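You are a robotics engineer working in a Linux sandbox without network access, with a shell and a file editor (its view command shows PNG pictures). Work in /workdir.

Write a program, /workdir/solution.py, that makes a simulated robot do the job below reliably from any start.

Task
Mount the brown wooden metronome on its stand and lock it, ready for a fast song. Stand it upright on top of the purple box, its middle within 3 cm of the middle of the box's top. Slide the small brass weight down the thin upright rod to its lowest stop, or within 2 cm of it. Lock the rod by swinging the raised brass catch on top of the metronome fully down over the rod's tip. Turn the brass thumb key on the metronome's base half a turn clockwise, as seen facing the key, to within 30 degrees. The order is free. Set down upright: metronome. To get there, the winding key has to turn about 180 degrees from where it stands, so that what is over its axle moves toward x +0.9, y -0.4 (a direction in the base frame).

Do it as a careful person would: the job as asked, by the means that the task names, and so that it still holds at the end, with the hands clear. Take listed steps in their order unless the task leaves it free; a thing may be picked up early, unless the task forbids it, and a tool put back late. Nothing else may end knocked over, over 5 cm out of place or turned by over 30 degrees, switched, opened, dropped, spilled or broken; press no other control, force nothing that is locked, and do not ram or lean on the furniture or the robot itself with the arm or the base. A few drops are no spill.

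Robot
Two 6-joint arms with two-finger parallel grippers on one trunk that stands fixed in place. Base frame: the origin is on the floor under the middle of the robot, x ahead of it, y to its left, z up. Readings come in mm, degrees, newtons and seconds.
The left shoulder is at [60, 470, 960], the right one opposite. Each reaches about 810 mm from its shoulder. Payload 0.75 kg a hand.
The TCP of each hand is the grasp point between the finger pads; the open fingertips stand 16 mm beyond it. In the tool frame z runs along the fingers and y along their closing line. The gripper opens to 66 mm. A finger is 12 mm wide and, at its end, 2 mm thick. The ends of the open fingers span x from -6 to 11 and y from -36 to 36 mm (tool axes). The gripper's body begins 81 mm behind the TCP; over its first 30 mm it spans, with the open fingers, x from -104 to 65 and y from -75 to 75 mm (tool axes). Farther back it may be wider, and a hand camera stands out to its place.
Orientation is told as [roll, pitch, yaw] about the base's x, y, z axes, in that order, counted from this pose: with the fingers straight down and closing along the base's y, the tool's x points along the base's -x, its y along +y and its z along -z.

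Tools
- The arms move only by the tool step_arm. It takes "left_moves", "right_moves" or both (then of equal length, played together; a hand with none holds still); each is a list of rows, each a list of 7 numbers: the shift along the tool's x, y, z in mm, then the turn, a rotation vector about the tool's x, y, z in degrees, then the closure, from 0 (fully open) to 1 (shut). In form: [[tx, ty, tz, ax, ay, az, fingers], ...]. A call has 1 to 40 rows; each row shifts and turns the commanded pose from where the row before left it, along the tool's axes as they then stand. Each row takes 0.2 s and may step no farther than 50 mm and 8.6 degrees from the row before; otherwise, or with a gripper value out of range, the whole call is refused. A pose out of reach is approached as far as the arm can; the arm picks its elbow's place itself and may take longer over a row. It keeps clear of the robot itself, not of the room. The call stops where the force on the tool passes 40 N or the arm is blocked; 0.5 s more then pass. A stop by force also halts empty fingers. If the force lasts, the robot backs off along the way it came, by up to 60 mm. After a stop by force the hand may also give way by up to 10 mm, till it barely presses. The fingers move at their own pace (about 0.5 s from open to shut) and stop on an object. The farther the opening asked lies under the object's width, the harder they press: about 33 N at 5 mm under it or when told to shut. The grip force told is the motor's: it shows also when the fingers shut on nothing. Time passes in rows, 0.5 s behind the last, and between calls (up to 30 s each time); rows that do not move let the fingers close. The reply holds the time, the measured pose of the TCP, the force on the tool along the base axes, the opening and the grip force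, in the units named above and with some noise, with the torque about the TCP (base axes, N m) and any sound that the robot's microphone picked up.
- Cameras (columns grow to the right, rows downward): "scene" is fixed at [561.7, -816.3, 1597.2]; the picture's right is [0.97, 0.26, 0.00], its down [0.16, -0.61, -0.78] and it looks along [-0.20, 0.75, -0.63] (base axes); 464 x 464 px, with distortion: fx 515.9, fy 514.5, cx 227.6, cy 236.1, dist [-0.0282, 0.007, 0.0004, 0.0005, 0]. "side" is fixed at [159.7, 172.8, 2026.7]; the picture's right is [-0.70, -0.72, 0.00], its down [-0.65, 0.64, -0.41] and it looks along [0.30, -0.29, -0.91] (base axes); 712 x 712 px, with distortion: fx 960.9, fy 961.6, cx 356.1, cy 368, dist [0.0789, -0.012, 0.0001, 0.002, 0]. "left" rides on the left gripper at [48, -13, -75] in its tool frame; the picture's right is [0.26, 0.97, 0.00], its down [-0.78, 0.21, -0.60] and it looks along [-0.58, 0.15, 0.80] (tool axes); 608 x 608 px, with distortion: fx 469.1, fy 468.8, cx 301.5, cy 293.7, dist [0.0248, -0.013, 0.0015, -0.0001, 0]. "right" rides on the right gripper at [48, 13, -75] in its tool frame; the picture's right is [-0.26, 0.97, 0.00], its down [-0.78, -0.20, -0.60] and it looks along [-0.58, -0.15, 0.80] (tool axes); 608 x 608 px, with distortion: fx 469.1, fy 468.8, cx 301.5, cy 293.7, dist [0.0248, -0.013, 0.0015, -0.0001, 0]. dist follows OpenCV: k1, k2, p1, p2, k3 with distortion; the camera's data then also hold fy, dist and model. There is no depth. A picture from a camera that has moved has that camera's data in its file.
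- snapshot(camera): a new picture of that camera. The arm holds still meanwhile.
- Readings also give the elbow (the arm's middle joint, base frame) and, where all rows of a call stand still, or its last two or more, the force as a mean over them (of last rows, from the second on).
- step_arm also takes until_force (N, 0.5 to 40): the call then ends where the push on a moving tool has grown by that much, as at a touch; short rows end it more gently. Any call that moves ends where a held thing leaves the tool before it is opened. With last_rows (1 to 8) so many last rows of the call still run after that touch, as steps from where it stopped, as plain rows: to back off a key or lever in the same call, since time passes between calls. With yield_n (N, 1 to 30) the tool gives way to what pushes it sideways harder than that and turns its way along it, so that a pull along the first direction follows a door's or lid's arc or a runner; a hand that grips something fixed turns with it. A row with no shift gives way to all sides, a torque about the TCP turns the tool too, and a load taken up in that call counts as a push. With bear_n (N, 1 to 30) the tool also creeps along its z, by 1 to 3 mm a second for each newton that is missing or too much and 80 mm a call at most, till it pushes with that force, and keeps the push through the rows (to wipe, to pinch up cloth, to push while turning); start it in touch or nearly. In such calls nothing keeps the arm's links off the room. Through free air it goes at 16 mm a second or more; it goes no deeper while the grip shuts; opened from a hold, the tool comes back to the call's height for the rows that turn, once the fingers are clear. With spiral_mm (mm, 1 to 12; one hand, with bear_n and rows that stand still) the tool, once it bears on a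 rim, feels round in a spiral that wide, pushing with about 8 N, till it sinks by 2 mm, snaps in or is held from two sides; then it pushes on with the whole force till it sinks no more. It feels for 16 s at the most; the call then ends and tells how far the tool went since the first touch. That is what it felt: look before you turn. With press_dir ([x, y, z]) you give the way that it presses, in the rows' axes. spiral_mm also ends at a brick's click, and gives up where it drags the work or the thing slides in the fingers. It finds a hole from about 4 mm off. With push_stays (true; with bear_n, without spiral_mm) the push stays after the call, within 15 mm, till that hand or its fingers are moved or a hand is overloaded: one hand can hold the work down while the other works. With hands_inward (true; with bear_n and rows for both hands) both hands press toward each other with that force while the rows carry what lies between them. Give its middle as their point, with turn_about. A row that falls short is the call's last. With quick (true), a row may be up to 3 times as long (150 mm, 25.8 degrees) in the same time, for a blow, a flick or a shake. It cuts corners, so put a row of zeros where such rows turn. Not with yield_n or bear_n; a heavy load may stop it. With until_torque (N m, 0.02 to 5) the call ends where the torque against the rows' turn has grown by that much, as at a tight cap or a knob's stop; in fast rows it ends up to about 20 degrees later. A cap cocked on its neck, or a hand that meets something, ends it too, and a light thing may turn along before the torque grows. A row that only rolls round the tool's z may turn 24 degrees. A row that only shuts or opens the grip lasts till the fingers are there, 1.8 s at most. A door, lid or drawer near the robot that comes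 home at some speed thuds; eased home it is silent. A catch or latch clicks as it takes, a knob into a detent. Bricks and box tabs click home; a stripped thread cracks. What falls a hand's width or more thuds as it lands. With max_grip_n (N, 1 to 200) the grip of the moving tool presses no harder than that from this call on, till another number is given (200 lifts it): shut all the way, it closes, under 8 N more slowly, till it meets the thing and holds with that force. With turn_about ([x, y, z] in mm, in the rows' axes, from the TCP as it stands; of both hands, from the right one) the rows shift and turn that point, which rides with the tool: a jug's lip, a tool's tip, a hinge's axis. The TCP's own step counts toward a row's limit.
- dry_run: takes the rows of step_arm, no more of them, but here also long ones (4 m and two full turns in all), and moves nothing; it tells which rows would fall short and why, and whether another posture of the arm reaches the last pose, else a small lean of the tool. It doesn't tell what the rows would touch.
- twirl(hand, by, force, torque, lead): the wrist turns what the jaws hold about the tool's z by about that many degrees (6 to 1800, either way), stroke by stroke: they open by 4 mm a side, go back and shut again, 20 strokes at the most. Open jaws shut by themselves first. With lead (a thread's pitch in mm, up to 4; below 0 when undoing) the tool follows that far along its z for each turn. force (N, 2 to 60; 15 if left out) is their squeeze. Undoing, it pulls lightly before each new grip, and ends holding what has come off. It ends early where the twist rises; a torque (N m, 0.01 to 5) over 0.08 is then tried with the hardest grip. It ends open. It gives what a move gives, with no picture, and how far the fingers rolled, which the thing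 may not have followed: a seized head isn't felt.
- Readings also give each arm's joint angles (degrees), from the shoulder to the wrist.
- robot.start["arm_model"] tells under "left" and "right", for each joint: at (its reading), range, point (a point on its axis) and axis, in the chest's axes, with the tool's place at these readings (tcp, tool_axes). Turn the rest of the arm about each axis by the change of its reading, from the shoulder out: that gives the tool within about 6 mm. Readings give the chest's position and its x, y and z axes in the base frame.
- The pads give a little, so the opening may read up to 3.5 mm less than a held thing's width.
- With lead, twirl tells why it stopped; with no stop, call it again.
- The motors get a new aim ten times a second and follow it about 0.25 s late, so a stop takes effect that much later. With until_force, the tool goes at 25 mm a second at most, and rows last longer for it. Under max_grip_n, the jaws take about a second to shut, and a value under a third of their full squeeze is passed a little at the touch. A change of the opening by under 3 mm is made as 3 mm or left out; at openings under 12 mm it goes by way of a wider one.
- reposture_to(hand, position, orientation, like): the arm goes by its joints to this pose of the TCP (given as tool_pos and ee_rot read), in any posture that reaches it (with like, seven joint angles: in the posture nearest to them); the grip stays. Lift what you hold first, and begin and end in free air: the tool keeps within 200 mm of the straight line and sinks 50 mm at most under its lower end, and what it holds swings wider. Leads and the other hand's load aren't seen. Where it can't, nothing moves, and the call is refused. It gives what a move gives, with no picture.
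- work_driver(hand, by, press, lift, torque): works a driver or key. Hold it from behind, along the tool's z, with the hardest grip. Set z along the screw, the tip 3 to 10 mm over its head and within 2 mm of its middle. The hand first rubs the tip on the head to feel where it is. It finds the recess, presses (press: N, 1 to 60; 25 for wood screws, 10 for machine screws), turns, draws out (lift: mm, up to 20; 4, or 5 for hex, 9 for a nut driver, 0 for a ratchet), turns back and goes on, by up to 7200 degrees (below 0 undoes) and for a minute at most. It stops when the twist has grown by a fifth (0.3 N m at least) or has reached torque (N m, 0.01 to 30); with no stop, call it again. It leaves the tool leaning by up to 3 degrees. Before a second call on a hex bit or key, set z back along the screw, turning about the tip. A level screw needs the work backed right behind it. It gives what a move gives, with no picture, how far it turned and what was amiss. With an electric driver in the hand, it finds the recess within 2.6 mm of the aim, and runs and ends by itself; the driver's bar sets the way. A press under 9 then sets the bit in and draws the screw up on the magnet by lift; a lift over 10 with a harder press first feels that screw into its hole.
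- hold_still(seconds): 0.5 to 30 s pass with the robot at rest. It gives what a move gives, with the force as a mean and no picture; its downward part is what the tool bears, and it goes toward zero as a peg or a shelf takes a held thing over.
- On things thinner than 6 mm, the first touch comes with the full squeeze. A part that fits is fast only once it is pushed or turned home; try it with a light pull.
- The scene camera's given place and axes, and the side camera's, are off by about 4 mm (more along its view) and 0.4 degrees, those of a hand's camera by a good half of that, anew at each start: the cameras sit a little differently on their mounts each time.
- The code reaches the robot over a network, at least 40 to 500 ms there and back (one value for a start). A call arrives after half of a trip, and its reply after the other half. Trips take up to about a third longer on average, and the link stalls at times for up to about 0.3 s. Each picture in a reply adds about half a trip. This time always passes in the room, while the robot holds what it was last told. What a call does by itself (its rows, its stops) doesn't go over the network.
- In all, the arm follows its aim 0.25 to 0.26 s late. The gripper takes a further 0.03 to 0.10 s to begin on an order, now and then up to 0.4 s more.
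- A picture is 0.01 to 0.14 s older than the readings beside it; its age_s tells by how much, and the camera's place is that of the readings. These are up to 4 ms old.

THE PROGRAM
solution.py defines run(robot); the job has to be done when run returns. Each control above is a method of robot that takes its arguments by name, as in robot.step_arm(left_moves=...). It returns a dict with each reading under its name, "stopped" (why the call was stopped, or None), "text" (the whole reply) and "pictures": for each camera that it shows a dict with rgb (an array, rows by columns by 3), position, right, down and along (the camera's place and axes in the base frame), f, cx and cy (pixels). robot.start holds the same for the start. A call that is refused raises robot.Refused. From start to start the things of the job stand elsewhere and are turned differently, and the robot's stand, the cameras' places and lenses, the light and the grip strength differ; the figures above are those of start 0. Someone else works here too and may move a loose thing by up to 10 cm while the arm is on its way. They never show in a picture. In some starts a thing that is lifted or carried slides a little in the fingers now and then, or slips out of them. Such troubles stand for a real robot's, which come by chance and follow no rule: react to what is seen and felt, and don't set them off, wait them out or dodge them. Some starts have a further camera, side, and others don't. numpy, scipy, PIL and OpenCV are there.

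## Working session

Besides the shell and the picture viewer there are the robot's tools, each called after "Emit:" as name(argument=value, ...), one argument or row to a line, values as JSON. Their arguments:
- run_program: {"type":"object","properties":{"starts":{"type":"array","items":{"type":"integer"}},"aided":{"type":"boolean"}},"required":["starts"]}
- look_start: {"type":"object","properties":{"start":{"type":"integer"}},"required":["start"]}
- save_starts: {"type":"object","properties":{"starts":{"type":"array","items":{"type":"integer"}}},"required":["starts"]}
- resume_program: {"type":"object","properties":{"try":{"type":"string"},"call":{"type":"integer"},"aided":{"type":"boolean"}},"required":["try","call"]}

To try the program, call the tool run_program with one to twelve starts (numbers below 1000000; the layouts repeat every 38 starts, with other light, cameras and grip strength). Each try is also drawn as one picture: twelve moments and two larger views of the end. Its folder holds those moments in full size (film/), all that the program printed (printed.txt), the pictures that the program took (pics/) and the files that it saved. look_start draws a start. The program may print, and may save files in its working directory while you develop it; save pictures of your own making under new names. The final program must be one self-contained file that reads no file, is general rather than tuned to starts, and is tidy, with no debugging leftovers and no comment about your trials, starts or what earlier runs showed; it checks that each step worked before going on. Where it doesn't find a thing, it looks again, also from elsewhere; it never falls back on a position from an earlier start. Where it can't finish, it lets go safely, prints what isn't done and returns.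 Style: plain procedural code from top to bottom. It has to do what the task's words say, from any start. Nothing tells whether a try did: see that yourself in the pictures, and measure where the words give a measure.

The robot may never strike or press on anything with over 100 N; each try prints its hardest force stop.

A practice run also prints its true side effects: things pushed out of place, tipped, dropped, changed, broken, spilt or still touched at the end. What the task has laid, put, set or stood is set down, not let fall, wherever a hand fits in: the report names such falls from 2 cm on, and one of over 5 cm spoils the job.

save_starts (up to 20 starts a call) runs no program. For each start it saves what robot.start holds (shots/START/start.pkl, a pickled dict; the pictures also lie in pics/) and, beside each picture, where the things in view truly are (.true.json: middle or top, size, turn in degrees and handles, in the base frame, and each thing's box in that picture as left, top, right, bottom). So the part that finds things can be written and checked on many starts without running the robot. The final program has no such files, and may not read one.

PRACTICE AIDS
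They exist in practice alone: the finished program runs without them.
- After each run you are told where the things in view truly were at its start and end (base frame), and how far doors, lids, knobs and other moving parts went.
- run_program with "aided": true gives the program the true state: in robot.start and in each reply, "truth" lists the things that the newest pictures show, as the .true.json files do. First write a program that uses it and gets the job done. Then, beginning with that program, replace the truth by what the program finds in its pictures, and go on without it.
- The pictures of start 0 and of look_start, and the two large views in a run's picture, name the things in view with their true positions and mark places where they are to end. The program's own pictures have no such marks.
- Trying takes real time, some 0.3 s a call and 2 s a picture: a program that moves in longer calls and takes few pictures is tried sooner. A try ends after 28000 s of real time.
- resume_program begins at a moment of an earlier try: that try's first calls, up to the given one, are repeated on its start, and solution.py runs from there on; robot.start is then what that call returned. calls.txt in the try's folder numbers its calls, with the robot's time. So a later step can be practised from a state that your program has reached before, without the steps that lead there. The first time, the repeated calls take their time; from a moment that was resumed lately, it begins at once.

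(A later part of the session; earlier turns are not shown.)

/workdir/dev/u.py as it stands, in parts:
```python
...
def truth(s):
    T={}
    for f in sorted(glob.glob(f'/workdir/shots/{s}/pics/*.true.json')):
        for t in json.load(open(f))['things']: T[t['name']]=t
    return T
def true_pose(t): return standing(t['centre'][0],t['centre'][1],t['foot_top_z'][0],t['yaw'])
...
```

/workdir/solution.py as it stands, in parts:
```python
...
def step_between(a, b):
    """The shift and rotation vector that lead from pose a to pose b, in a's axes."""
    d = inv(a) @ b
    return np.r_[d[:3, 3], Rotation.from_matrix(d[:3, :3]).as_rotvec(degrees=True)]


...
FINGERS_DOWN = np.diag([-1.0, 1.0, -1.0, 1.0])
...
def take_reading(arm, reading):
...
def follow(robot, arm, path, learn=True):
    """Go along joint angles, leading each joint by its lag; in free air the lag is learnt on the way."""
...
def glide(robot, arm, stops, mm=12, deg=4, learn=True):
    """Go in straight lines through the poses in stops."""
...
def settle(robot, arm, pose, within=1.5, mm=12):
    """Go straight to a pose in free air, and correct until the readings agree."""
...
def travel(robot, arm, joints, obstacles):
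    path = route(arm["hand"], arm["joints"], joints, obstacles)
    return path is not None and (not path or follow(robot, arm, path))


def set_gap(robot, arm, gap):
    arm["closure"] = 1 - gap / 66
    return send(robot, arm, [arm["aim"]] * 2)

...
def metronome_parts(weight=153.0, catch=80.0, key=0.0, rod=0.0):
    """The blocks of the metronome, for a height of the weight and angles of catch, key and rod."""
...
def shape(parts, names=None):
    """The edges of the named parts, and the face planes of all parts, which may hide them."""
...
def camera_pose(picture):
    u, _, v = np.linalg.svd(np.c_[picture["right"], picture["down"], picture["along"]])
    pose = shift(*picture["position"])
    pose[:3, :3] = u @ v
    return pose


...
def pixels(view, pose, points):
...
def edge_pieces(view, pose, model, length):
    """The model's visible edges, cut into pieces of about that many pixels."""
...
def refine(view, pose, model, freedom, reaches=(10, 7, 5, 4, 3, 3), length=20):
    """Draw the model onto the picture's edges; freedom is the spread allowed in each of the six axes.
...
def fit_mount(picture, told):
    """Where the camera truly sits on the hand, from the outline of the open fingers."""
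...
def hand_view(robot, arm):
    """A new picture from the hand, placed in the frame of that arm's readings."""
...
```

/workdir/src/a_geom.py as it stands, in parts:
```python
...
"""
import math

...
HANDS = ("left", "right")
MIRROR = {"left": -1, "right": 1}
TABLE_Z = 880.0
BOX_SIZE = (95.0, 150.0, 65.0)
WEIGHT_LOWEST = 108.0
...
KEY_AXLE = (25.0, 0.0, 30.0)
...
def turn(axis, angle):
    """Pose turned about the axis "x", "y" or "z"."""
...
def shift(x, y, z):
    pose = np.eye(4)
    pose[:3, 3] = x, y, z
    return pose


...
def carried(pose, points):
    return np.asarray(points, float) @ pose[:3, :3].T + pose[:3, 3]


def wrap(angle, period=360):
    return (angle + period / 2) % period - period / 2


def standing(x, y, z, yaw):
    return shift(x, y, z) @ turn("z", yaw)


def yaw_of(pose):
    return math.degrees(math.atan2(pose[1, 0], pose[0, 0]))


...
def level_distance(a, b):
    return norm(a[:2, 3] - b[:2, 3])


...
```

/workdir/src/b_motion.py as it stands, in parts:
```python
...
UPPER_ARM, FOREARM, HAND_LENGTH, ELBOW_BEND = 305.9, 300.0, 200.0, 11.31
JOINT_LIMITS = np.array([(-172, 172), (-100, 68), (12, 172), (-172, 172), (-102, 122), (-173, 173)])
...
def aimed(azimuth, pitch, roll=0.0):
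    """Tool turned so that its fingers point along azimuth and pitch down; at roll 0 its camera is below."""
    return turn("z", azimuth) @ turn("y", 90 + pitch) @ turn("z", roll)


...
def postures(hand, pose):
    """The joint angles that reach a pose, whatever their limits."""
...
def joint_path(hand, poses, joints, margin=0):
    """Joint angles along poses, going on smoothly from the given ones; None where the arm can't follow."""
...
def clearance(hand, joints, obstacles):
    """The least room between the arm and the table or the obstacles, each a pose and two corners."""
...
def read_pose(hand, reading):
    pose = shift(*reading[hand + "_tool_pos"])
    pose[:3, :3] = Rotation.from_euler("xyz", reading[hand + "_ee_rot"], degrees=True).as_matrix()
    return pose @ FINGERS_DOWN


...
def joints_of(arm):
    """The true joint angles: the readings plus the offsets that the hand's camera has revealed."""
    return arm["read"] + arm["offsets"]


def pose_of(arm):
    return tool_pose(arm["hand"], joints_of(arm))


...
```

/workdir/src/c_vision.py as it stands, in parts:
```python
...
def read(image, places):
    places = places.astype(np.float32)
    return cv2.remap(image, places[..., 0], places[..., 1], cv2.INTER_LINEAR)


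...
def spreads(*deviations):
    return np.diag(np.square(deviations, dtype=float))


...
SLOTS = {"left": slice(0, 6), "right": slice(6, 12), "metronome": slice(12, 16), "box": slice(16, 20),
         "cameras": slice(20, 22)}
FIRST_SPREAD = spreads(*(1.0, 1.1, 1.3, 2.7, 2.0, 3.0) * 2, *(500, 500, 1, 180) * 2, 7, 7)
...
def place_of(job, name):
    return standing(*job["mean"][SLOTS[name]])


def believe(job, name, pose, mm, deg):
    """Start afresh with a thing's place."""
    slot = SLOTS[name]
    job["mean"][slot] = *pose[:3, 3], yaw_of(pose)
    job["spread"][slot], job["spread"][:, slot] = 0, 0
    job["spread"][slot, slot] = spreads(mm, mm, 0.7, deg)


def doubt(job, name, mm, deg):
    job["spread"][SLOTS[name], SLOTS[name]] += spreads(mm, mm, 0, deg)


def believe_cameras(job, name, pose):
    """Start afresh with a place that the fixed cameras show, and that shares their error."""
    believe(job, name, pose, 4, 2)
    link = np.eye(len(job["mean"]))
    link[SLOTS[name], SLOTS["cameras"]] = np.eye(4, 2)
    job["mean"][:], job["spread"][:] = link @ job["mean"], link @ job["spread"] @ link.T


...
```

```bash
cd /workdir; cat > src/d_plan.py <<'EOF'


# ---------------------------------------------------------------- the hand's ways, in the metronome's frame
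# Each way begins with a far and a near place from which the hand's camera looks.

def fingertip(y, z, pitch, side=1):
    """Tool pose with the lowest corner of the fingertips at y, z; side -1 comes from behind."""
    return shift(0, y, z) @ aimed(90 * side, pitch) @ shift(-8, 0, -16)


def grasp_way(pitch, side):
    face = -15 if side > 0 else 40
    stops = (face - 125 * side, 100 + 1.8 * pitch), (face - 50 * side, 145 + pitch), (face - 15 * side, 182), (8, 180)
    return [fingertip(y, z, pitch, side) for y, z in stops]


def weight_way(pitch):
    stops = (-140, 95 + 1.8 * pitch), (-70, 135 + pitch), (-40, 174), (-28.5, 172), (-28.5, WEIGHT_LOWEST)
    return [fingertip(y, z, pitch) for y, z in stops]


def catch_way(pitch):
    stops = (-140, 105 + 1.8 * pitch), (-75, 160 + pitch), (-60, 274), (4, 274), (4, 252), (-8, 250), (-17, 243), \
        (-24, 232), (-26.5, 224), (-26.5, 219)
    return [fingertip(y, z, pitch) for y, z in stops]


def key_pose(y, angle):
    """Level tool on the key's axle, its fingers lying flat on a key that stands at this angle."""
    return shift(KEY_AXLE[0], y, KEY_AXLE[2]) @ aimed(90, 0, angle - 90)


def key_way(start, end):
    return [key_pose(y, start) for y in (-185, -140, -71)] + [key_pose(-71, a) for a in np.linspace(start, end, 7)[1:]] \
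        + [key_pose(-140, end)]


def carry_way(start, goal, box):
    """The poses of the carried metronome: low over the table, and just clear of the box where that is near."""
    length, swing = level_distance(start, goal), wrap(yaw_of(goal) - yaw_of(start))
    shares = np.linspace(0, 1, 2 + int(max(length / 40, abs(swing) / 15)))
    poses = [standing(*(start[:3, 3] + s * (goal[:3, 3] - start[:3, 3])), yaw_of(start) + s * swing) for s in shares]
    for pose in poses:
        pose[2, 3] = TABLE_Z + 20 + BOX_SIZE[2] * np.clip((260 - level_distance(pose, box)) / 80, 0, 1)
    return poses


# ---------------------------------------------------------------- planning

def obstacles_for(hand, metronome, box, touching=False):
    """What an arm has to keep clear of: the box, the other arm, the room's sides, the table's far part."""
    far = max(metronome[0, 3], box[0, 3]) + 140
    blocks = [(box, (-48, -75, 0), (48, 75, 65)), (shift(0, 470 * MIRROR[hand], 0), (-60, -80, 900), (400, 80, 1500)),
              (np.eye(4), (-999, 660, 0), (2000, 999, 2000)), (np.eye(4), (-999, -999, 0), (2000, -660, 2000)),
              (np.eye(4), (far, -999, 0), (2000, 999, TABLE_Z + 130))]
    if not touching:
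        blocks += [(metronome, (-55, -75, 0), (55, 45, 60)), (metronome, (-45, -45, 60), (45, 40, 262))]
    return [(pose, np.array(low), np.array(high)) for pose, low, high in blocks]


def ease(hand, poses, obstacles=None):
    """How easily an arm follows these poses (up to 1; under 0 it can't), and its posture at the first."""
    best = -1, None
    for first in postures(hand, poses[0]):
        path = joint_path(hand, poses, first)
        if path is None:
            continue
        path = np.array(path)
        span = 2 * 303 * np.cos(np.radians(path[:, 2] - ELBOW_BEND) / 2)
        margins = [1, (np.minimum(path - JOINT_LIMITS[:, 0], JOINT_LIMITS[:, 1] - path).min() - 5) / 15,
                   (597 - span.max()) / 25, (span.min() - 170) / 60, (abs(path[:, 4]).min() - 8) / 12]
        if min(margins) > 0 and obstacles:
            margins.append((min(clearance(hand, q, obstacles) for q in path) - 2) / 10)
        score = min(margins) - abs(path[:, 3]).max() / 2000
        best = max(best, (score, path[0]), key=lambda b: b[0])
    return best


def cost_of(score):
    return 1 + 1.5 * (1 - score) ** 2 if score > 0 else math.inf


def offers(kind, ways, metronome, box):
    """The steps of one kind that an arm can do on the metronome in this pose, the easiest first."""
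    found = []
    for hand in HANDS:
        obstacles = obstacles_for(hand, metronome, box, True)
        if kind == "key":
            obstacles = obstacles[1:]
        for number, way in enumerate(ways):
            score, joints = ease(hand, [metronome @ pose for pose in way], obstacles)
            if score > 0:
                found.append({"kind": kind, "hand": hand, "way": way, "grip": (hand, number), "joints": joints,
                              "score": score})
    return sorted(found, key=lambda step: -step["score"])


def footprints_clash(metronome, box):
    rim = np.concatenate([np.linspace(a, b, 8) for a, b in (((-55, -75, 0), (55, -75, 0)), ((55, -75, 0), (55, 45, 0)),
                                                            ((55, 45, 0), (-55, 45, 0)), ((-55, 45, 0), (-55, -75, 0)))])
    return (abs(carried(inv(box) @ metronome, rim)[:, :2]) < np.array(BOX_SIZE[:2]) / 2 + 12).all(1).any()


def plan(metronome, box, mounted, todo, key_turn):
    """The cheapest list of steps that does what is left; the metronome may be turned on the table on the way."""
    ways = {"weight": [weight_way(pitch) for pitch in (40, 50, 30, 20)],
            "catch": [catch_way(pitch) for pitch in (40, 30, 20)],
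            "key": [key_way(*key_turn)],
            "carry": [grasp_way(pitch, side) for pitch in (30, 20, 40, 10, 50) for side in (1, -1)]}
    places = {("here", 0): metronome}
    for swing in range(0, 360, 15):
        turned = metronome @ turn("z", swing)
        places["box", swing] = standing(*box[:2, 3], TABLE_Z + BOX_SIZE[2], yaw_of(turned))
        if metronome[2, 3] < TABLE_Z + 30 and not footprints_clash(turned, box):
            places["here", swing] = turned
    known = {}

    def possible(kind, place):
        if (kind, place) not in known:
            known[kind, place] = offers(kind, ways[kind], places[place], box)
        return known[kind, place]

    def carrying(start, goal):
        if (start, goal) not in known:
            known[start, goal] = None
            way = carry_way(places[start], places[goal], box)
            arrivals = {step["grip"]: step["score"] for step in possible("carry", goal)}
            for step in possible("carry", start):
                score = min(step["score"], arrivals.get(step["grip"], 0))
                if score > (known[start, goal] or {"score": 0})["score"]:
                    tool = [pose @ step["way"][-1] for pose in [places[start]] + way + [places[goal]]]
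                    score = min(score, ease(step["hand"], tool)[0])
                    if score > (known[start, goal] or {"score": 0})["score"]:
                        known[start, goal] = dict(step, score=score, goal=places[goal], mounts=goal[0] == "box")
        return known[start, goal]

    queue, done = [(0, 0, ("here", 0), mounted, tuple(todo), [])], set()
    while queue:
        cost, _, place, on_box, left, steps = heapq.heappop(queue)
        if on_box and not left:
            return steps
        if (place, on_box, left) in done:
            continue
        done.add((place, on_box, left))
        moves = [(step, place, on_box, tuple(k for k in left if k != kind), 0.3 * on_box)
                 for kind in left if (on_box if kind == "key" else kind == left[0]) for step in possible(kind, place)[:1]]
        moves += [(carrying(place, goal), goal, goal[0] == "box", left, 1 + abs(wrap(goal[1] - place[1])) / 500)
                  for goal in places if goal != place and (goal[0] == "box" or place[0] == "here")]
        for step, goal, on, rest, extra in moves:
            if step:
                heapq.heappush(queue, (cost + cost_of(step["score"]) + extra, id(step) + len(done) / 1e4, goal, on, rest, steps + [step]))
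    return None
EOF
sed -i 's/^import math$/import heapq\nimport math/' src/a_geom.py
cat > dev/t13.py <<'EOF'
exec(open('u.py').read())
for s in range(int(sys.argv[1]),38,2):
    T=truth(s); met=true_pose(T['metronome']); box=true_pose(T['pedal box']); t=time.time()
    P=plan(met,box,False,['weight','catch','key'],(0,180))
    def d(st):
        w=st['way'][-1]; p=round(math.degrees(math.asin(-w[2,2]))); 
        return f"{st['kind']}:{st['hand'][0]}{'B' if w[1,2]<0 else ''}{p}"+(f"->{'box' if st['mounts'] else 'tab'}{yaw_of(st['goal']):.0f}" if 'goal' in st else '')+f"({st['score']:.1f})"
    print(f"{s:2d} {yaw_of(met):5.0f}",' '.join(map(d,P)) if P else None,round(time.time()-t,1),flush=True)
EOF
cd dev; export OMP_NUM_THREADS=1; (python t13.py 0 > o0.txt 2>&1 &  python t13.py 1 > o1.txt 2>&1; wait); sort -n o0.txt o1.txt
```

```text
 0   -22 weight:r50(1.0) catch:r40(1.0) carry:r10->box-22(0.9) key:r0(1.0) 1.0
 1   128 carry:rB50->tab-172(1.0) weight:l20(1.0) carry:l10->box-157(0.9) key:l0(1.0) catch:l30(1.0) 1.4
 2   -99 weight:l50(1.0) catch:l20(1.0) carry:r10->box-69(0.2) key:r0(1.0) 1.2
 3   120 carry:rB30->box180(0.5) key:l0(1.0) weight:l30(1.0) catch:l20(0.1) 1.3
 4   -30 weight:r50(1.0) catch:r40(1.0) carry:r50->tab-105(1.0) carry:l10->box-105(0.8) key:l0(1.0) 1.6
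 5  -108 weight:r50(1.0) catch:r40(1.0) carry:r10->box-63(0.8) key:r0(1.0) 1.1
 6    81 None 0.6
 7   134 carry:rB50->tab-166(1.0) weight:l40(1.0) catch:l20(0.8) carry:l30->box-151(0.9) key:l0(1.0) 1.3
 8    65 carry:lB40->tab5(1.0) weight:r50(1.0) catch:r30(1.0) carry:r10->box-25(0.2) key:r0(1.0) 1.2
 9  -138 weight:l30(1.0) carry:l10->box-108(1.0) catch:l30(1.0) key:l0(1.0) 1.1
10   144 carry:rB40->tab159(0.9) weight:l40(1.0) catch:l20(0.6) carry:l10->box-156(1.0) key:l0(1.0) 1.4
11  -145 None 0.3
12  -108 None 0.6
13    25 carry:r30->tab-80(0.3) weight:r50(1.0) catch:r30(1.0) carry:l20->box-80(1.0) key:l0(0.9) 1.6
14    42 None 0.3
15   -94 weight:r50(1.0) catch:r40(1.0) carry:r10->box-49(0.9) key:r0(1.0) 1.2
16    -6 weight:r40(1.0) catch:r20(1.0) carry:r30->tab-96(0.3) carry:l20->box-81(1.0) key:l0(1.0) 1.3
17    14 weight:r50(1.0) catch:r40(1.0) carry:r20->box-16(1.0) key:r0(1.0) 1.4
18   145 carry:rB50->tab-170(1.0) weight:l40(1.0) catch:l20(0.8) carry:l20->box-155(1.0) key:l0(1.0) 1.0
19    57 carry:lB40->tab12(1.0) weight:r50(1.0) carry:r50->tab-93(1.0) catch:r40(1.0) carry:l10->box-108(0.4) key:l0(1.0) 1.0
20   156 carry:rB10->tab-174(1.0) weight:l50(1.0) catch:l20(1.0) carry:l20->box-159(1.0) key:l0(0.9) 1.3
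21  -123 weight:l30(1.0) carry:l20->box-108(1.0) catch:l20(1.0) key:l0(1.0) 1.3
22    92 carry:rB50->tab167(1.0) weight:l50(1.0) catch:l20(1.0) carry:l10->box-163(1.0) key:l0(1.0) 1.3
23    81 carry:rB40->tab156(1.0) weight:l50(1.0) catch:l30(1.0) carry:l10->box-174(1.0) key:l0(0.9) 1.5
24   109 carry:rB50->tab-176(1.0) weight:l40(1.0) catch:l20(1.0) carry:l30->box-146(1.0) key:l0(0.8) 1.4
25   -42 weight:r50(1.0) catch:r40(1.0) carry:r40->tab-102(1.0) carry:l10->box-102(0.9) key:l0(1.0) 1.1
26    -9 weight:r50(1.0) catch:r40(1.0) carry:r10->box-9(0.8) key:r0(1.0) 0.9
27   -39 None 0.3
28  -137 weight:l50(1.0) catch:l40(1.0) carry:l10->box-107(0.3) key:l0(1.0) 0.9
29  -178 carry:rB20->tab-163(0.7) weight:l20(1.0) carry:l10->box-148(0.3) key:l0(0.9) catch:l40(1.0) 0.8
30   -67 weight:r50(1.0) catch:r40(1.0) carry:r40->tab-97(1.0) carry:l30->box-97(1.0) key:l0(1.0) 1.6
31    25 carry:lB10->tab-5(1.0) weight:r40(1.0) catch:r20(1.0) carry:r30->tab-95(0.4) carry:l10->box-80(1.0) key:l0(0.7) 1.2
32   120 None 0.4
33    96 carry:rB40->tab-174(1.0) weight:l50(1.0) catch:l40(1.0) carry:rB10->box-174(1.0) key:l0(1.0) 0.8
34  -116 weight:l30(1.0) catch:r20(0.7) carry:l10->box-116(0.9) key:l0(1.0) 1.9
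35    81 carry:rB30->tab-174(0.0) weight:l40(1.0) catch:l20(1.0) carry:l10->box-144(0.8) key:l0(1.0) 0.5
36    37 carry:lB40->tab7(1.0) weight:r50(1.0) catch:r30(1.0) carry:r40->tab-98(1.0) carry:l10->box-98(0.9) key:l0(1.0) 1.4
37   164 carry:rB50->tab-166(1.0) weight:l40(1.0) catch:l20(0.9) carry:l10->box-121(0.1) key:l0(1.0) 1.3
```

```bash
cd /workdir/dev; cat > t14.py <<'EOF'
exec(open('u.py').read())
for s in map(int,sys.argv[1:]):
    T=truth(s); met=true_pose(T['metronome']); box=true_pose(T['pedal box'])
    print('start',s)
    for h in HANDS:
      for side in (1,-1):
        for p in (10,20,30,40,50):
            P=[met@x for x in grasp_way(p,side)]; Q=[postures(h,x) for x in P]
            if all(Q):
                k=np.argmin([abs(q[3]) for q in Q[0]]); path=joint_path(h,P,Q[0][k])
                print(h,side,p,round(ease(h,P,obstacles_for(h,met,box,True))[0],2),None if path is None else (np.array(path)[[0,-1]].round().tolist(),[round(clearance(h,q,obstacles_for(h,met,box,True))) for q in path]))
EOF
python t14.py 6 11 12 14 27 32
```

```text
start 6
right -1 10 0.95 ([[74.0, 11.0, 121.0, -87.0, 78.0, 131.0], [50.0, 12.0, 105.0, -95.0, 58.0, 116.0]], [77, 114, 141, 139])
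right -1 20 0.96 ([[72.0, 4.0, 117.0, -77.0, 72.0, 118.0], [49.0, 10.0, 100.0, -79.0, 54.0, 101.0]], [114, 143, 160, 158])
right -1 30 0.97 ([[69.0, 0.0, 111.0, -65.0, 70.0, 104.0], [47.0, 10.0, 93.0, -63.0, 54.0, 85.0]], [151, 172, 179, 167])
right -1 40 0.97 ([[66.0, -1.0, 104.0, -52.0, 70.0, 90.0], [44.0, 12.0, 86.0, -47.0, 58.0, 70.0]], [172, 185, 182, 165])
right -1 50 0.98 ([[61.0, -1.0, 95.0, -39.0, 75.0, 77.0], [41.0, 15.0, 76.0, -33.0, 65.0, 58.0]], [190, 195, 182, 164])
start 11
left 1 10 -0.25 ([[60.0, 14.0, 116.0, 11.0, -30.0, -8.0], [59.0, 34.0, 70.0, 46.0, -5.0, -45.0]], [77, 104, 115, 112])
left 1 20 -1 None
left 1 30 0.3 ([[60.0, 9.0, 100.0, -22.0, 12.0, 24.0], [59.0, 39.0, 47.0, -6.0, 34.0, 7.0]], [117, 138, 149, 149])
right -1 10 -0.35 ([[3.0, 64.0, 25.0, 79.0, 122.0, -95.0], [18.0, 39.0, 61.0, 77.0, 105.0, -103.0]], [4, 61, 94, 113])
right -1 20 -1 None
start 12
right 1 10 0.96 ([[74.0, 23.0, 101.0, -81.0, 86.0, 124.0], [54.0, 21.0, 91.0, -87.0, 70.0, 110.0]], [77, 114, 141, 139])
right 1 20 0.96 ([[72.0, 18.0, 97.0, -72.0, 82.0, 114.0], [53.0, 19.0, 86.0, -75.0, 67.0, 99.0]], [114, 143, 160, 158])
right 1 30 0.97 ([[70.0, 15.0, 92.0, -61.0, 80.0, 104.0], [51.0, 19.0, 80.0, -61.0, 67.0, 88.0]], [151, 172, 179, 177])
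right 1 40 0.97 ([[67.0, 13.0, 85.0, -51.0, 81.0, 93.0], [48.0, 20.0, 73.0, -48.0, 70.0, 77.0]], [172, 185, 182, 180])
right 1 50 0.98 ([[63.0, 13.0, 77.0, -40.0, 85.0, 83.0], [45.0, 23.0, 64.0, -36.0, 76.0, 67.0]], [190, 195, 182, 180])
start 14
left -1 10 -1 None
left -1 20 -1 None
start 27
right 1 10 -0.15 ([[44.0, 14.0, 116.0, -14.0, -31.0, 11.0], [46.0, 33.0, 71.0, -53.0, -7.0, 52.0]], [77, 114, 139, 117])
right 1 20 -1 None
right 1 30 0.36 ([[44.0, 8.0, 101.0, 29.0, 12.0, -32.0], [46.0, 39.0, 48.0, 8.0, 34.0, -9.0]], [151, 156, 138, 116])
start 32
right -1 10 -0.28 ([[24.0, -27.0, 162.0, -11.0, -35.0, 8.0], [27.0, -5.0, 127.0, -7.0, -22.0, 6.0]], [77, 114, 141, 139])
right -1 20 -0.28 ([[24.0, -35.0, 154.0, -34.0, -10.0, 31.0], [27.0, -7.0, 121.0, -31.0, -5.0, 30.0]], [99, 126, 139, 158])
right -1 30 0.38 ([[25.0, -36.0, 143.0, 19.0, 14.0, -21.0], [27.0, -6.0, 114.0, 10.0, 13.0, -11.0]], [96, 126, 141, 163])
right -1 40 1.0 ([[25.0, -34.0, 133.0, 7.0, 31.0, -9.0], [28.0, -3.0, 105.0, 4.0, 29.0, -5.0]], [100, 132, 148, 170])
right -1 50 1.0 ([[26.0, -29.0, 121.0, 3.0, 48.0, -5.0], [28.0, 1.0, 94.0, 2.0, 45.0, -3.0]], [109, 142, 159, 180])
```

```bash
cd /workdir; python - <<'EOF'
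s=open('src/d_plan.py').read()
s=s.replace('''def weight_way(pitch):''','''def side_grasp_way(pitch, side):
    """Takes the tower by its front and back, beside the rod."""
    stops = (-160, 100 + 1.8 * pitch), (-85, 140 + pitch), (-40, 177), (-2, 177)
    return [shift(0, 12.6, 0) @ turn("z", 90 * side) @ fingertip(y, z, pitch) for y, z in stops]


def weight_way(pitch):''')
s=s.replace('''for side in (1, -1)]}''','''for side in (1, -1)]
            + [side_grasp_way(pitch, side) for pitch in (30, 20, 40, 10, 50) for side in (1, -1)]}''')
open('src/d_plan.py','w').write(s)
s=open('dev/t13.py').read()
s=s.replace("{'B' if w[1,2]<0 else ''}","{'S' if abs(w[1,2])<.1 else 'B' if w[1,2]<0 else ''}")
open('dev/t13.py','w').write(s)
EOF
cd dev; export OMP_NUM_THREADS=1; (python t13.py 0 > o0.txt 2>&1 &  python t13.py 1 > o1.txt 2>&1; wait); sort -n o0.txt o1.txt
```

```text
 0   -22 weight:r50(1.0) catch:r40(1.0) carry:r10->box-22(0.9) key:r0(1.0) 2.5
 1   128 carry:lS30->box-157(0.4) weight:l50(1.0) catch:l30(1.0) key:l0(1.0) 2.6
 2   -99 weight:l50(1.0) catch:l20(1.0) carry:rS10->box-129(0.9) key:l0(1.0) 1.8
 3   120 carry:rB30->box180(0.5) key:l0(1.0) weight:l30(1.0) catch:l20(0.1) 3.1
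 4   -30 weight:r50(1.0) catch:r40(1.0) carry:lS30->box-30(1.0) key:r0(1.0) 2.4
 5  -108 weight:r50(1.0) catch:r40(1.0) carry:rS10->box-123(0.9) key:l0(1.0) 2.0
 6    81 carry:rS50->tab6(1.0) weight:r50(1.0) catch:r20(1.0) carry:r10->box-24(0.4) key:r0(1.0) 1.9
 7   134 carry:rB50->tab-166(1.0) weight:l40(1.0) catch:l20(0.8) carry:l30->box-151(0.9) key:l0(1.0) 2.3
 8    65 carry:lB30->tab-10(1.0) weight:r50(1.0) catch:r40(1.0) carry:lS30->box-25(1.0) key:r0(1.0) 2.5
 9  -138 weight:l30(1.0) carry:l10->box-108(1.0) catch:l30(1.0) key:l0(1.0) 2.2
10   144 carry:lS10->box-156(0.4) weight:l40(1.0) catch:l20(1.0) key:l0(1.0) 2.6
11  -145 carry:rS50->tab-115(1.0) weight:r50(1.0) catch:r30(1.0) carry:rS10->box-115(0.9) key:l0(1.0) 2.0
12  -108 weight:r50(1.0) catch:r40(1.0) carry:r50->tab-3(1.0) carry:rS50->tab27(1.0) carry:lB10->box12(0.1) carry:lS20->box-63(0.8) key:l0(0.4) 1.6
13    25 carry:lB30->tab-20(1.0) weight:r50(1.0) catch:r40(1.0) carry:lS40->box-80(0.7) key:l0(0.9) 2.8
14    42 carry:rS40->tab-3(1.0) weight:r40(1.0) catch:r20(0.7) carry:rS40->tab27(1.0) carry:lB10->box-18(0.2) key:r0(0.9) 2.0
15   -94 weight:r50(1.0) catch:r40(1.0) carry:rS10->box-109(0.9) key:l0(1.0) 2.5
16    -6 weight:r40(1.0) catch:r20(1.0) carry:lS40->box-66(0.1) key:l0(0.6) 2.4
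17    14 weight:r50(1.0) catch:r40(1.0) carry:r20->box-16(1.0) key:r0(1.0) 3.0
18   145 carry:rB50->tab-170(1.0) weight:l40(1.0) catch:l20(0.8) carry:l20->box-155(1.0) key:l0(1.0) 2.1
19    57 carry:rS50->tab-3(1.0) weight:r50(1.0) carry:r50->tab-93(1.0) catch:r40(1.0) carry:l10->box-108(0.4) key:l0(1.0) 1.6
20   156 carry:rB10->tab-174(1.0) weight:l50(1.0) catch:l20(1.0) carry:l20->box-159(1.0) key:l0(0.9) 2.5
21  -123 weight:l30(1.0) carry:l20->box-108(1.0) key:l0(1.0) catch:l20(1.0) 2.4
22    92 carry:rB50->tab167(1.0) weight:l50(1.0) catch:l20(1.0) carry:l10->box-163(1.0) key:l0(1.0) 2.5
23    81 carry:lB40->tab-24(1.0) weight:r50(1.0) catch:r40(1.0) carry:lS30->box-24(1.0) key:r0(1.0) 2.4
24   109 carry:lS30->box-146(1.0) weight:l50(1.0) catch:l40(1.0) key:l0(0.8) 2.3
25   -42 weight:r50(1.0) catch:r40(1.0) carry:lS20->box-27(0.8) key:r0(1.0) 1.6
26    -9 weight:r50(1.0) catch:r40(1.0) carry:r10->box-9(0.8) key:r0(1.0) 1.9
27   -39 weight:r40(1.0) carry:lS40->box-84(0.8) catch:l40(1.0) key:l0(0.6) 1.4
28  -137 weight:l50(1.0) catch:l40(1.0) carry:l10->box-107(0.3) key:l0(1.0) 1.5
29  -178 carry:rS50->tab-163(1.0) weight:l20(1.0) carry:l10->box-148(0.3) catch:l40(1.0) key:l0(0.9) 1.9
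30   -67 weight:r50(1.0) catch:r40(1.0) carry:lS40->box-52(1.0) key:r0(0.9) 2.5
31    25 carry:lB30->box145(0.8) carry:lS30->box-125(0.8) weight:l50(1.0) catch:l40(1.0) key:l0(0.4) 2.0
32   120 carry:rB50->tab150(1.0) carry:rS50->tab-120(1.0) weight:r50(1.0) catch:r40(1.0) carry:rS10->box-120(0.9) key:l0(1.0) 1.6
33    96 carry:rB40->tab-174(1.0) weight:l50(1.0) catch:l40(1.0) carry:rS20->box-174(1.0) key:l0(1.0) 1.3
34  -116 weight:l30(1.0) catch:r20(0.7) carry:l10->box-116(0.9) key:l0(1.0) 2.6
35    81 carry:rS30->tab6(1.0) weight:r50(1.0) catch:r20(1.0) carry:r10->box-39(0.5) key:r0(1.0) 1.0
36    37 carry:rS40->tab-8(1.0) weight:r50(1.0) catch:r40(1.0) carry:lS20->box-53(0.9) key:r0(0.5) 1.9
37   164 carry:rB50->tab-166(1.0) weight:l40(1.0) catch:l20(0.9) carry:rS20->box-166(1.0) key:l0(1.0) 1.9
```

```bash
cd /workdir; cat > src/e_steps.py <<'EOF'


# ---------------------------------------------------------------- steps

def new_job(robot):
    job = {"robot": robot, "mean": np.zeros(len(FIRST_SPREAD)), "spread": FIRST_SPREAD.copy(), "arms": {},
           "parts": {"weight": 153.0, "catch": 80.0, "key": 0.0}, "mounted": False}
    for hand in HANDS:
        picture = robot.start["pictures"][hand]
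        arm = {"robot": robot, "hand": hand, "aim": shift(300, -470 * MIRROR[hand], 1160) @ FINGERS_DOWN,
               "closure": 0.0, "side": np.zeros(6), "trail": np.zeros((2, 6)), "offsets": job["mean"][SLOTS[hand]],
               "told mount": inv(read_pose(hand, robot.start)) @ camera_pose(picture)}
        take_reading(arm, robot.start)
        arm["home"], arm["camera"] = arm["read"].copy(), fit_mount(picture, arm["told mount"])
        job["arms"][hand] = arm
    return job


def surroundings(job, hand):
    return obstacles_for(hand, place_of(job, "metronome"), place_of(job, "box"))


def park(job, hand):
    arm = job["arms"][hand]
    return abs(joints_of(arm) - arm["home"]).max() < 8 or travel(arm, arm["home"], surroundings(job, hand))


def look(job, arm):
    view = hand_view(arm)
    return sight(job, arm, view, "metronome", shape(metronome_parts(**job["parts"])))


def approach(job, step):
    arm = job["arms"][step["hand"]]
    for hand in HANDS:
        if hand != step["hand"]:
            park(job, hand)
    if not travel(arm, step["joints"], surroundings(job, step["hand"])):
        return None
    met = look(job, arm)
    if met is None or not glide(arm, [met @ step["way"][0], met @ step["way"][1]], 15):
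        return None
    return look(job, arm)


def lower_weight(job, step):
    arm, way = job["arms"][step["hand"]], step["way"]
    met = approach(job, step)
    if met is None:
        return False
    set_gap(arm, 12)
    settle(arm, met @ way[2])
    glide(arm, [met @ pose for pose in way[3:]], 6, learn=False)
    glide(arm, [met @ shift(0, 0, 12) @ way[-1], met @ shift(0, -50, 25) @ way[-1], met @ way[0]], 10, learn=False)
    set_gap(arm, 66)
    job["parts"]["weight"] = WEIGHT_LOWEST
    doubt(job, "metronome", 2, 1)
    return look(job, arm) is not None


def close_catch(job, step):
    arm, way = job["arms"][step["hand"]], step["way"]
    met = approach(job, step)
    if met is None:
        return False
    set_gap(arm, 5)
    glide(arm, [met @ way[2]])
    settle(arm, met @ way[3])
    for pose in way[4:]:
        glide(arm, [met @ pose], 4, learn=False)
    glide(arm, [met @ shift(0, 0, 22) @ way[-1], met @ shift(0, -50, 22) @ way[-1], met @ way[1]], 10, learn=False)
    set_gap(arm, 66)
    job["parts"]["catch"] = 0.0
    doubt(job, "metronome", 2, 1)
    met = look(job, arm)
    return met is not None and glide(arm, [met @ way[0]], 15)


def carry(job, step):
    arm, way = job["arms"][step["hand"]], step["way"]
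    met = approach(job, step)
    if met is None:
        return False
    settle(arm, met @ way[2])
    glide(arm, [met @ way[3]], 8)
    hand_view(arm)
    set_gap(arm, 0)
    held = inv(met) @ pose_of(arm)
    goal = step["goal"]
    stops = [pose @ held for pose in carry_way(met, goal, place_of(job, "box"))]
    glide(arm, stops[:1], 8, learn=False)
    hand_view(arm)
    glide(arm, stops[1:], 16, 5, learn=False)
    hand_view(arm)
    glide(arm, [shift(0, 0, -4) @ goal @ held], 4, learn=False)
    set_gap(arm, 66)
    believe(job, "metronome", goal, 6, 3)
    job["mounted"] = step["mounts"]
    glide(arm, [goal @ pose for pose in way[2::-1]], 12, learn=False)
    return look(job, arm) is not None


def turn_key(job, step):
    arm, way = job["arms"][step["hand"]], step["way"]
    met = approach(job, step)
    if met is None:
        return False
    set_gap(arm, 22)
    settle(arm, met @ key_pose(-100, 0))
    glide(arm, [met @ key_pose(-71, 0)], 6)
    hand_view(arm)
    set_gap(arm, 0)
    for part in range(4):
        start = joints_of(arm)
        follow(arm, [start + np.eye(6)[5] * MIRROR[step["hand"]] * a for a in np.linspace(0, 45, 8)[1:]], False)
    hand_view(arm)
    set_gap(arm, 22)
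    glide(arm, [met @ key_pose(-150, 180)], 8, learn=False)
    set_gap(arm, 66)
    job["parts"]["key"] = 180.0
    doubt(job, "metronome", 4, 3)
    return look(job, arm) is not None
EOF
cat > dev/dbg.py <<'EOF'


# ---- development helpers
import pickle, time as _time
LOG = open("log.txt", "w")
np.set_printoptions(suppress=True, linewidth=200)
def log(*a):
    print(*a, file=LOG, flush=True)
LAST = {}
def spy(robot):
    step, snap = robot.step_arm, robot.snapshot
    def note(r):
        for t in r.get("truth") or []:
            LAST[t["name"]] = t
    def step_arm(**k):
        r = step(**k); note(r); LAST["n"] = LAST.get("n", 0) + 1
        h = "left" if "left_moves" in k else "right"
        extra = r["text"][r["text"].find("sound"):][:60].replace("\n", " ") if "sound" in r["text"] else ""
        log(f"  #{LAST['n']} t={r['time']} {h[0]} {len(k[h + '_moves'])}r f={np.round(r[h + '_ft_force']).astype(int)} gap={r[h + '_finger_gap']} q={np.delete(np.round(r[h + '_joint angles']).astype(int), 2)}", state(), r["stopped"] or "", extra)
        return r
    def snapshot(**k):
        r = snap(**k); note(r); LAST["n"] = LAST.get("n", 0) + 1
        log(f"  #{LAST['n']} snap {k['camera']}")
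        return r
    note(robot.start)
    robot.step_arm, robot.snapshot = step_arm, snapshot
def state():
    m = LAST.get("metronome")
    if not m: return ""
    return f"| M {np.array(m['centre'], int)} yaw {m['yaw']} tilt {m['tilt']} " + " ".join(f"{n[0]}={LAST[k]['now']}" for n, k in (("w", "metronome weight"), ("c", "metronome catch"), ("k", "winding key"), ("p", "metronome pendulum")) if k in LAST)
def tru(name):
    t = LAST[name]
    return standing(t["centre"][0], t["centre"][1], t["foot_top_z"][0], t["yaw"])
def save_overlay(view, pose, model):
    im = np.ascontiguousarray((255 * (np.clip(view["rgb"], 0, 255)[:, :, ::-1] / 255.) ** .6).astype(np.uint8))
    if pose is not None:
        for a, b in (pixels(view, pose, edge_pieces(view, pose, model, 6)) * 16).round().astype(int):
            cv2.line(im, tuple(map(int, a)), tuple(map(int, b)), (0, 255, 0), 1, cv2.LINE_AA, 4)
    cv2.imwrite(f"fit_{LAST.get('n', 0):03d}.jpg", im)
SIGHTS = []
_sight = sight
def sight(job, arm, view, name, model):
    before = inv(pose_of(arm)) @ place_of(job, name)
    rec = dict(n=LAST.get("n"), hand=arm["hand"], name=name, gap=arm["gap"], parts=dict(job["parts"]), read=arm["read"].copy(), mean=job["mean"].copy(), spread=job["spread"].copy(), mount=arm["camera"]["mount"], truth=dict(LAST))
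    pose = _sight(job, arm, view, name, model)
    rec.update(pose=pose, eye=view["eye"]); SIGHTS.append(rec); pickle.dump(SIGHTS, open("sights.pkl", "wb"))
    save_overlay(view, pose if pose is not None else place_of(job, name), model)
    if pose is None:
        log("sight", name, "FAILED")
    else:
        o = shift(0, 0, 130 if name == "metronome" else 65)
        share = refine(view, pose, model, spreads(.1, .1, .1, .01, .01, .01), (3,))
        log(f"sight {name} {share['share']:.2f}/{share['length']:.0f} change", step_between(before @ o, inv(pose_of(arm)) @ pose @ o).round(1), "off", arm["offsets"].round(1), "at", job["mean"][SLOTS[name]].round(0))
    return pose
def describe(st):
    w = st["way"][-1]; p = round(math.degrees(math.asin(-w[2, 2])))
    return f"{st['kind']}:{st['hand'][0]}{'S' if abs(w[1,2])<.1 else 'B' if w[1,2]<0 else ''}{p}" + (f"->{'box' if st['mounts'] else 'tab'}{st['goal'][:2,3].round()}{yaw_of(st['goal']):.0f}" if "goal" in st else "") + f"({st['score']:.1f})"
EOF
cat > dev/e4.py <<'EOF'
def run(robot):
    spy(robot)
    job = new_job(robot)
    believe_cameras(job, "metronome", tru("metronome")); believe_cameras(job, "box", tru("pedal box"))
    todo = ["weight", "catch", "key"]
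    for _ in range(7):
        steps = plan(place_of(job, "metronome"), place_of(job, "box"), job["mounted"], todo, (0, 180))
        if not steps:
            break
        log("PLAN", " ".join(map(describe, steps)))
        step = steps[0]
        if not {"weight": lower_weight, "catch": close_catch, "carry": carry, "key": turn_key}[step["kind"]](job, step):
            log("FAILED"); break
        if step["kind"] in todo:
            todo.remove(step["kind"])
    for hand in HANDS:
        park(job, hand)
EOF
cat > mk.sh <<'EOF'
#!/bin/bash
cd /workdir; cat src/[a-e]_*.py "$@" > solution.py; python -m py_compile solution.py
EOF
sed -i 's/\[a-d\]_/[a-e]_/' dev/u.py
./mk.sh dev/dbg.py dev/e4.py
```

```text
(no output)
```

Emit:
run_program(
  starts=[26,4,7,15],
  aided=true,
)

```text
start 26: the program ran to its end; ended at 130 s after 63 calls; force stops 0; side effects: none; picture: runs/006_start26/film.png
truly, at the start (base frame, mm): metronome middle [471.0, -83.0, 993.0], turned -9.0 degrees; pedal box middle [482.0, 84.0, 912.0], turned 7.0 degrees; metronome weight middle [467.0, -111.0, 1033.0], slid to 45.0 (shut 0.0, open 90.0); metronome catch middle [468.0, -99.0, 1119.0], turned to 80.0 degrees (shut 0.0, open 80.0); winding key middle [486.0, -149.0, 910.0], turned to -0.0 degrees (shut 0.0, open 360.0); metronome pendulum middle [467.0, -110.0, 1018.0], turned to 0.0 degrees (shut -28.0, open 28.0)
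truly, at the end (base frame, mm): metronome middle [486.0, 89.0, 1057.0], turned -10.0 degrees; pedal box middle [482.0, 84.0, 912.0], turned 7.0 degrees; metronome weight middle [486.0, 60.0, 1053.0], slid to -0.0 (shut 0.0, open 90.0); metronome catch middle [481.0, 62.0, 1172.0], turned to 26.7 degrees (shut 0.0, open 80.0); winding key middle [500.0, 23.0, 975.0], turned to 179.1 degrees (shut 0.0, open 360.0)
truly, parts that move: metronome weight slides from 0 (shut) to 90 (open) mm: 45 at the start, -0 to 45 on the way, -0 at the end; metronome catch turns from 0 (shut) to 80 (open) degrees: 80 at the start, 26.5 to 80 on the way, 26.7 at the end; winding key turns from 0 (shut) to 360 (open) degrees: -0 at the start, -0 to 179.1 on the way, 179.1 at the end; metronome pendulum turns from -28 (shut) to 28 (open) degrees: 0 at the start, -23 to 19.2 on the way, -16.6 at the end

start 4: the program ran to its end; ended at 118 s after 50 calls; force stops 1, the hardest at 40 N; side effects: pedal box was pushed out of place; picture: runs/006_start4/film.png
truly, at the start (base frame, mm): metronome middle [396.0, -116.0, 993.0], turned -30.0 degrees; pedal box middle [571.0, 78.0, 912.0], turned -102.0 degrees; metronome weight middle [382.0, -140.0, 1033.0], slid to 45.0 (shut 0.0, open 90.0); metronome catch middle [388.0, -130.0, 1119.0], turned to 80.0 degrees (shut 0.0, open 80.0); winding key middle [386.0, -182.0, 910.0], turned to -0.0 degrees (shut 0.0, open 360.0); metronome pendulum middle [382.0, -139.0, 1018.0], turned to 0.0 degrees (shut -28.0, open 28.0)
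truly, at the end (base frame, mm): metronome middle [552.0, 71.0, 993.0], turned -18.0 degrees; pedal box middle [623.0, 159.0, 912.0], turned -117.0 degrees; metronome weight middle [544.0, 44.0, 988.0], slid to -0.0 (shut 0.0, open 90.0); metronome catch middle [547.0, 55.0, 1119.0], turned to 79.3 degrees (shut 0.0, open 80.0); winding key middle [557.0, 4.0, 910.0], turned to 0.0 degrees (shut 0.0, open 360.0)
truly, parts that move: metronome weight slides from 0 (shut) to 90 (open) mm: 45 at the start, -0 to 45 on the way, -0 at the end; metronome catch turns from 0 (shut) to 80 (open) degrees: 80 at the start, -0 to 80 on the way, 79.3 at the end; winding key turns from 0 (shut) to 360 (open) degrees: -0 at the start, -0 to -0 on the way, 0 at the end; metronome pendulum turns from -28 (shut) to 28 (open) degrees: 0 at the start, -0.3 to 2.1 on the way, 0.6 at the end
The left arm was stopped: stopped in row 4 (left hand): the force on the tool passed its limit at 40 N (the readings are from after the stop); the commanded pose is now the measured one

start 7: the program ran to its end; ended at 129 s after 67 calls; force stops 0; side effects: none; picture: runs/006_start7/film.png
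truly, at the start (base frame, mm): metronome middle [362.0, -154.0, 993.0], turned 134.0 degrees; pedal box middle [568.0, 75.0, 912.0], turned -27.0 degrees; metronome weight middle [382.0, -134.0, 1033.0], slid to 45.0 (shut 0.0, open 90.0); metronome catch middle [374.0, -143.0, 1119.0], turned to 80.0 degrees (shut 0.0, open 80.0); winding key middle [389.0, -93.0, 910.0], turned to -0.0 degrees (shut 0.0, open 360.0); metronome pendulum middle [381.0, -135.0, 1018.0], turned to 0.0 degrees (shut -28.0, open 28.0)
truly, at the end (base frame, mm): metronome middle [412.0, -118.0, 993.0], turned -167.0 degrees; pedal box middle [568.0, 75.0, 912.0], turned -27.0 degrees; metronome weight middle [405.0, -91.0, 988.0], slid to -0.0 (shut 0.0, open 90.0); metronome catch middle [405.0, -92.0, 1100.0], turned to -0.0 degrees (shut 0.0, open 80.0); winding key middle [373.0, -63.0, 910.0], turned to 0.0 degrees (shut 0.0, open 360.0); metronome pendulum middle [405.0, -92.0, 1018.0], turned to 0.4 degrees (shut -28.0, open 28.0)
truly, parts that move: metronome weight slides from 0 (shut) to 90 (open) mm: 45 at the start, -0 to 45 on the way, -0 at the end; metronome catch turns from 0 (shut) to 80 (open) degrees: 80 at the start, -0 to 80 on the way, -0 at the end; winding key turns from 0 (shut) to 360 (open) degrees: -0 at the start, -0 to -0 on the way, 0 at the end; metronome pendulum turns from -28 (shut) to 28 (open) degrees: 0 at the start, -0.3 to 0.4 on the way, 0.4 at the end
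The left arm was stopped: stopped in row 9 (left hand): the held thing left the tool; the commanded pose is now the measured one

start 15: the program ran to its end; ended at 168 s after 65 calls; force stops 0; side effects: none; picture: runs/006_start15/film.png
truly, at the start (base frame, mm): metronome middle [481.0, -130.0, 993.0], turned -94.0 degrees; pedal box middle [447.0, 119.0, 912.0], turned 126.0 degrees; metronome weight middle [453.0, -128.0, 1033.0], slid to 45.0 (shut 0.0, open 90.0); metronome catch middle [465.0, -129.0, 1119.0], turned to 80.0 degrees (shut 0.0, open 80.0); winding key middle [417.0, -151.0, 910.0], turned to -0.0 degrees (shut 0.0, open 360.0); metronome pendulum middle [454.0, -128.0, 1018.0], turned to 0.0 degrees (shut -28.0, open 28.0)
truly, at the end (base frame, mm): metronome middle [445.0, 118.0, 1057.0], turned -109.0 degrees; pedal box middle [447.0, 119.0, 912.0], turned 126.0 degrees; metronome weight middle [424.0, 143.0, 1050.0], slid to -0.0 (shut 0.0, open 90.0); metronome catch middle [420.0, 127.0, 1172.0], turned to 26.7 degrees (shut 0.0, open 80.0); winding key middle [378.0, 115.0, 975.0], turned to 178.8 degrees (shut 0.0, open 360.0); metronome pendulum middle [429.0, 152.0, 1079.0], turned to -18.1 degrees (shut -28.0, open 28.0)
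truly, parts that move: metronome weight slides from 0 (shut) to 90 (open) mm: 45 at the start, -0 to 45 on the way, -0 at the end; metronome catch turns from 0 (shut) to 80 (open) degrees: 80 at the start, 26.4 to 80 on the way, 26.7 at the end; winding key turns from 0 (shut) to 360 (open) degrees: -0 at the start, -0.1 to 178.8 on the way, 178.8 at the end; metronome pendulum turns from -28 (shut) to 28 (open) degrees: 0 at the start, -25.5 to 19.3 on the way, -18.1 at the end
```

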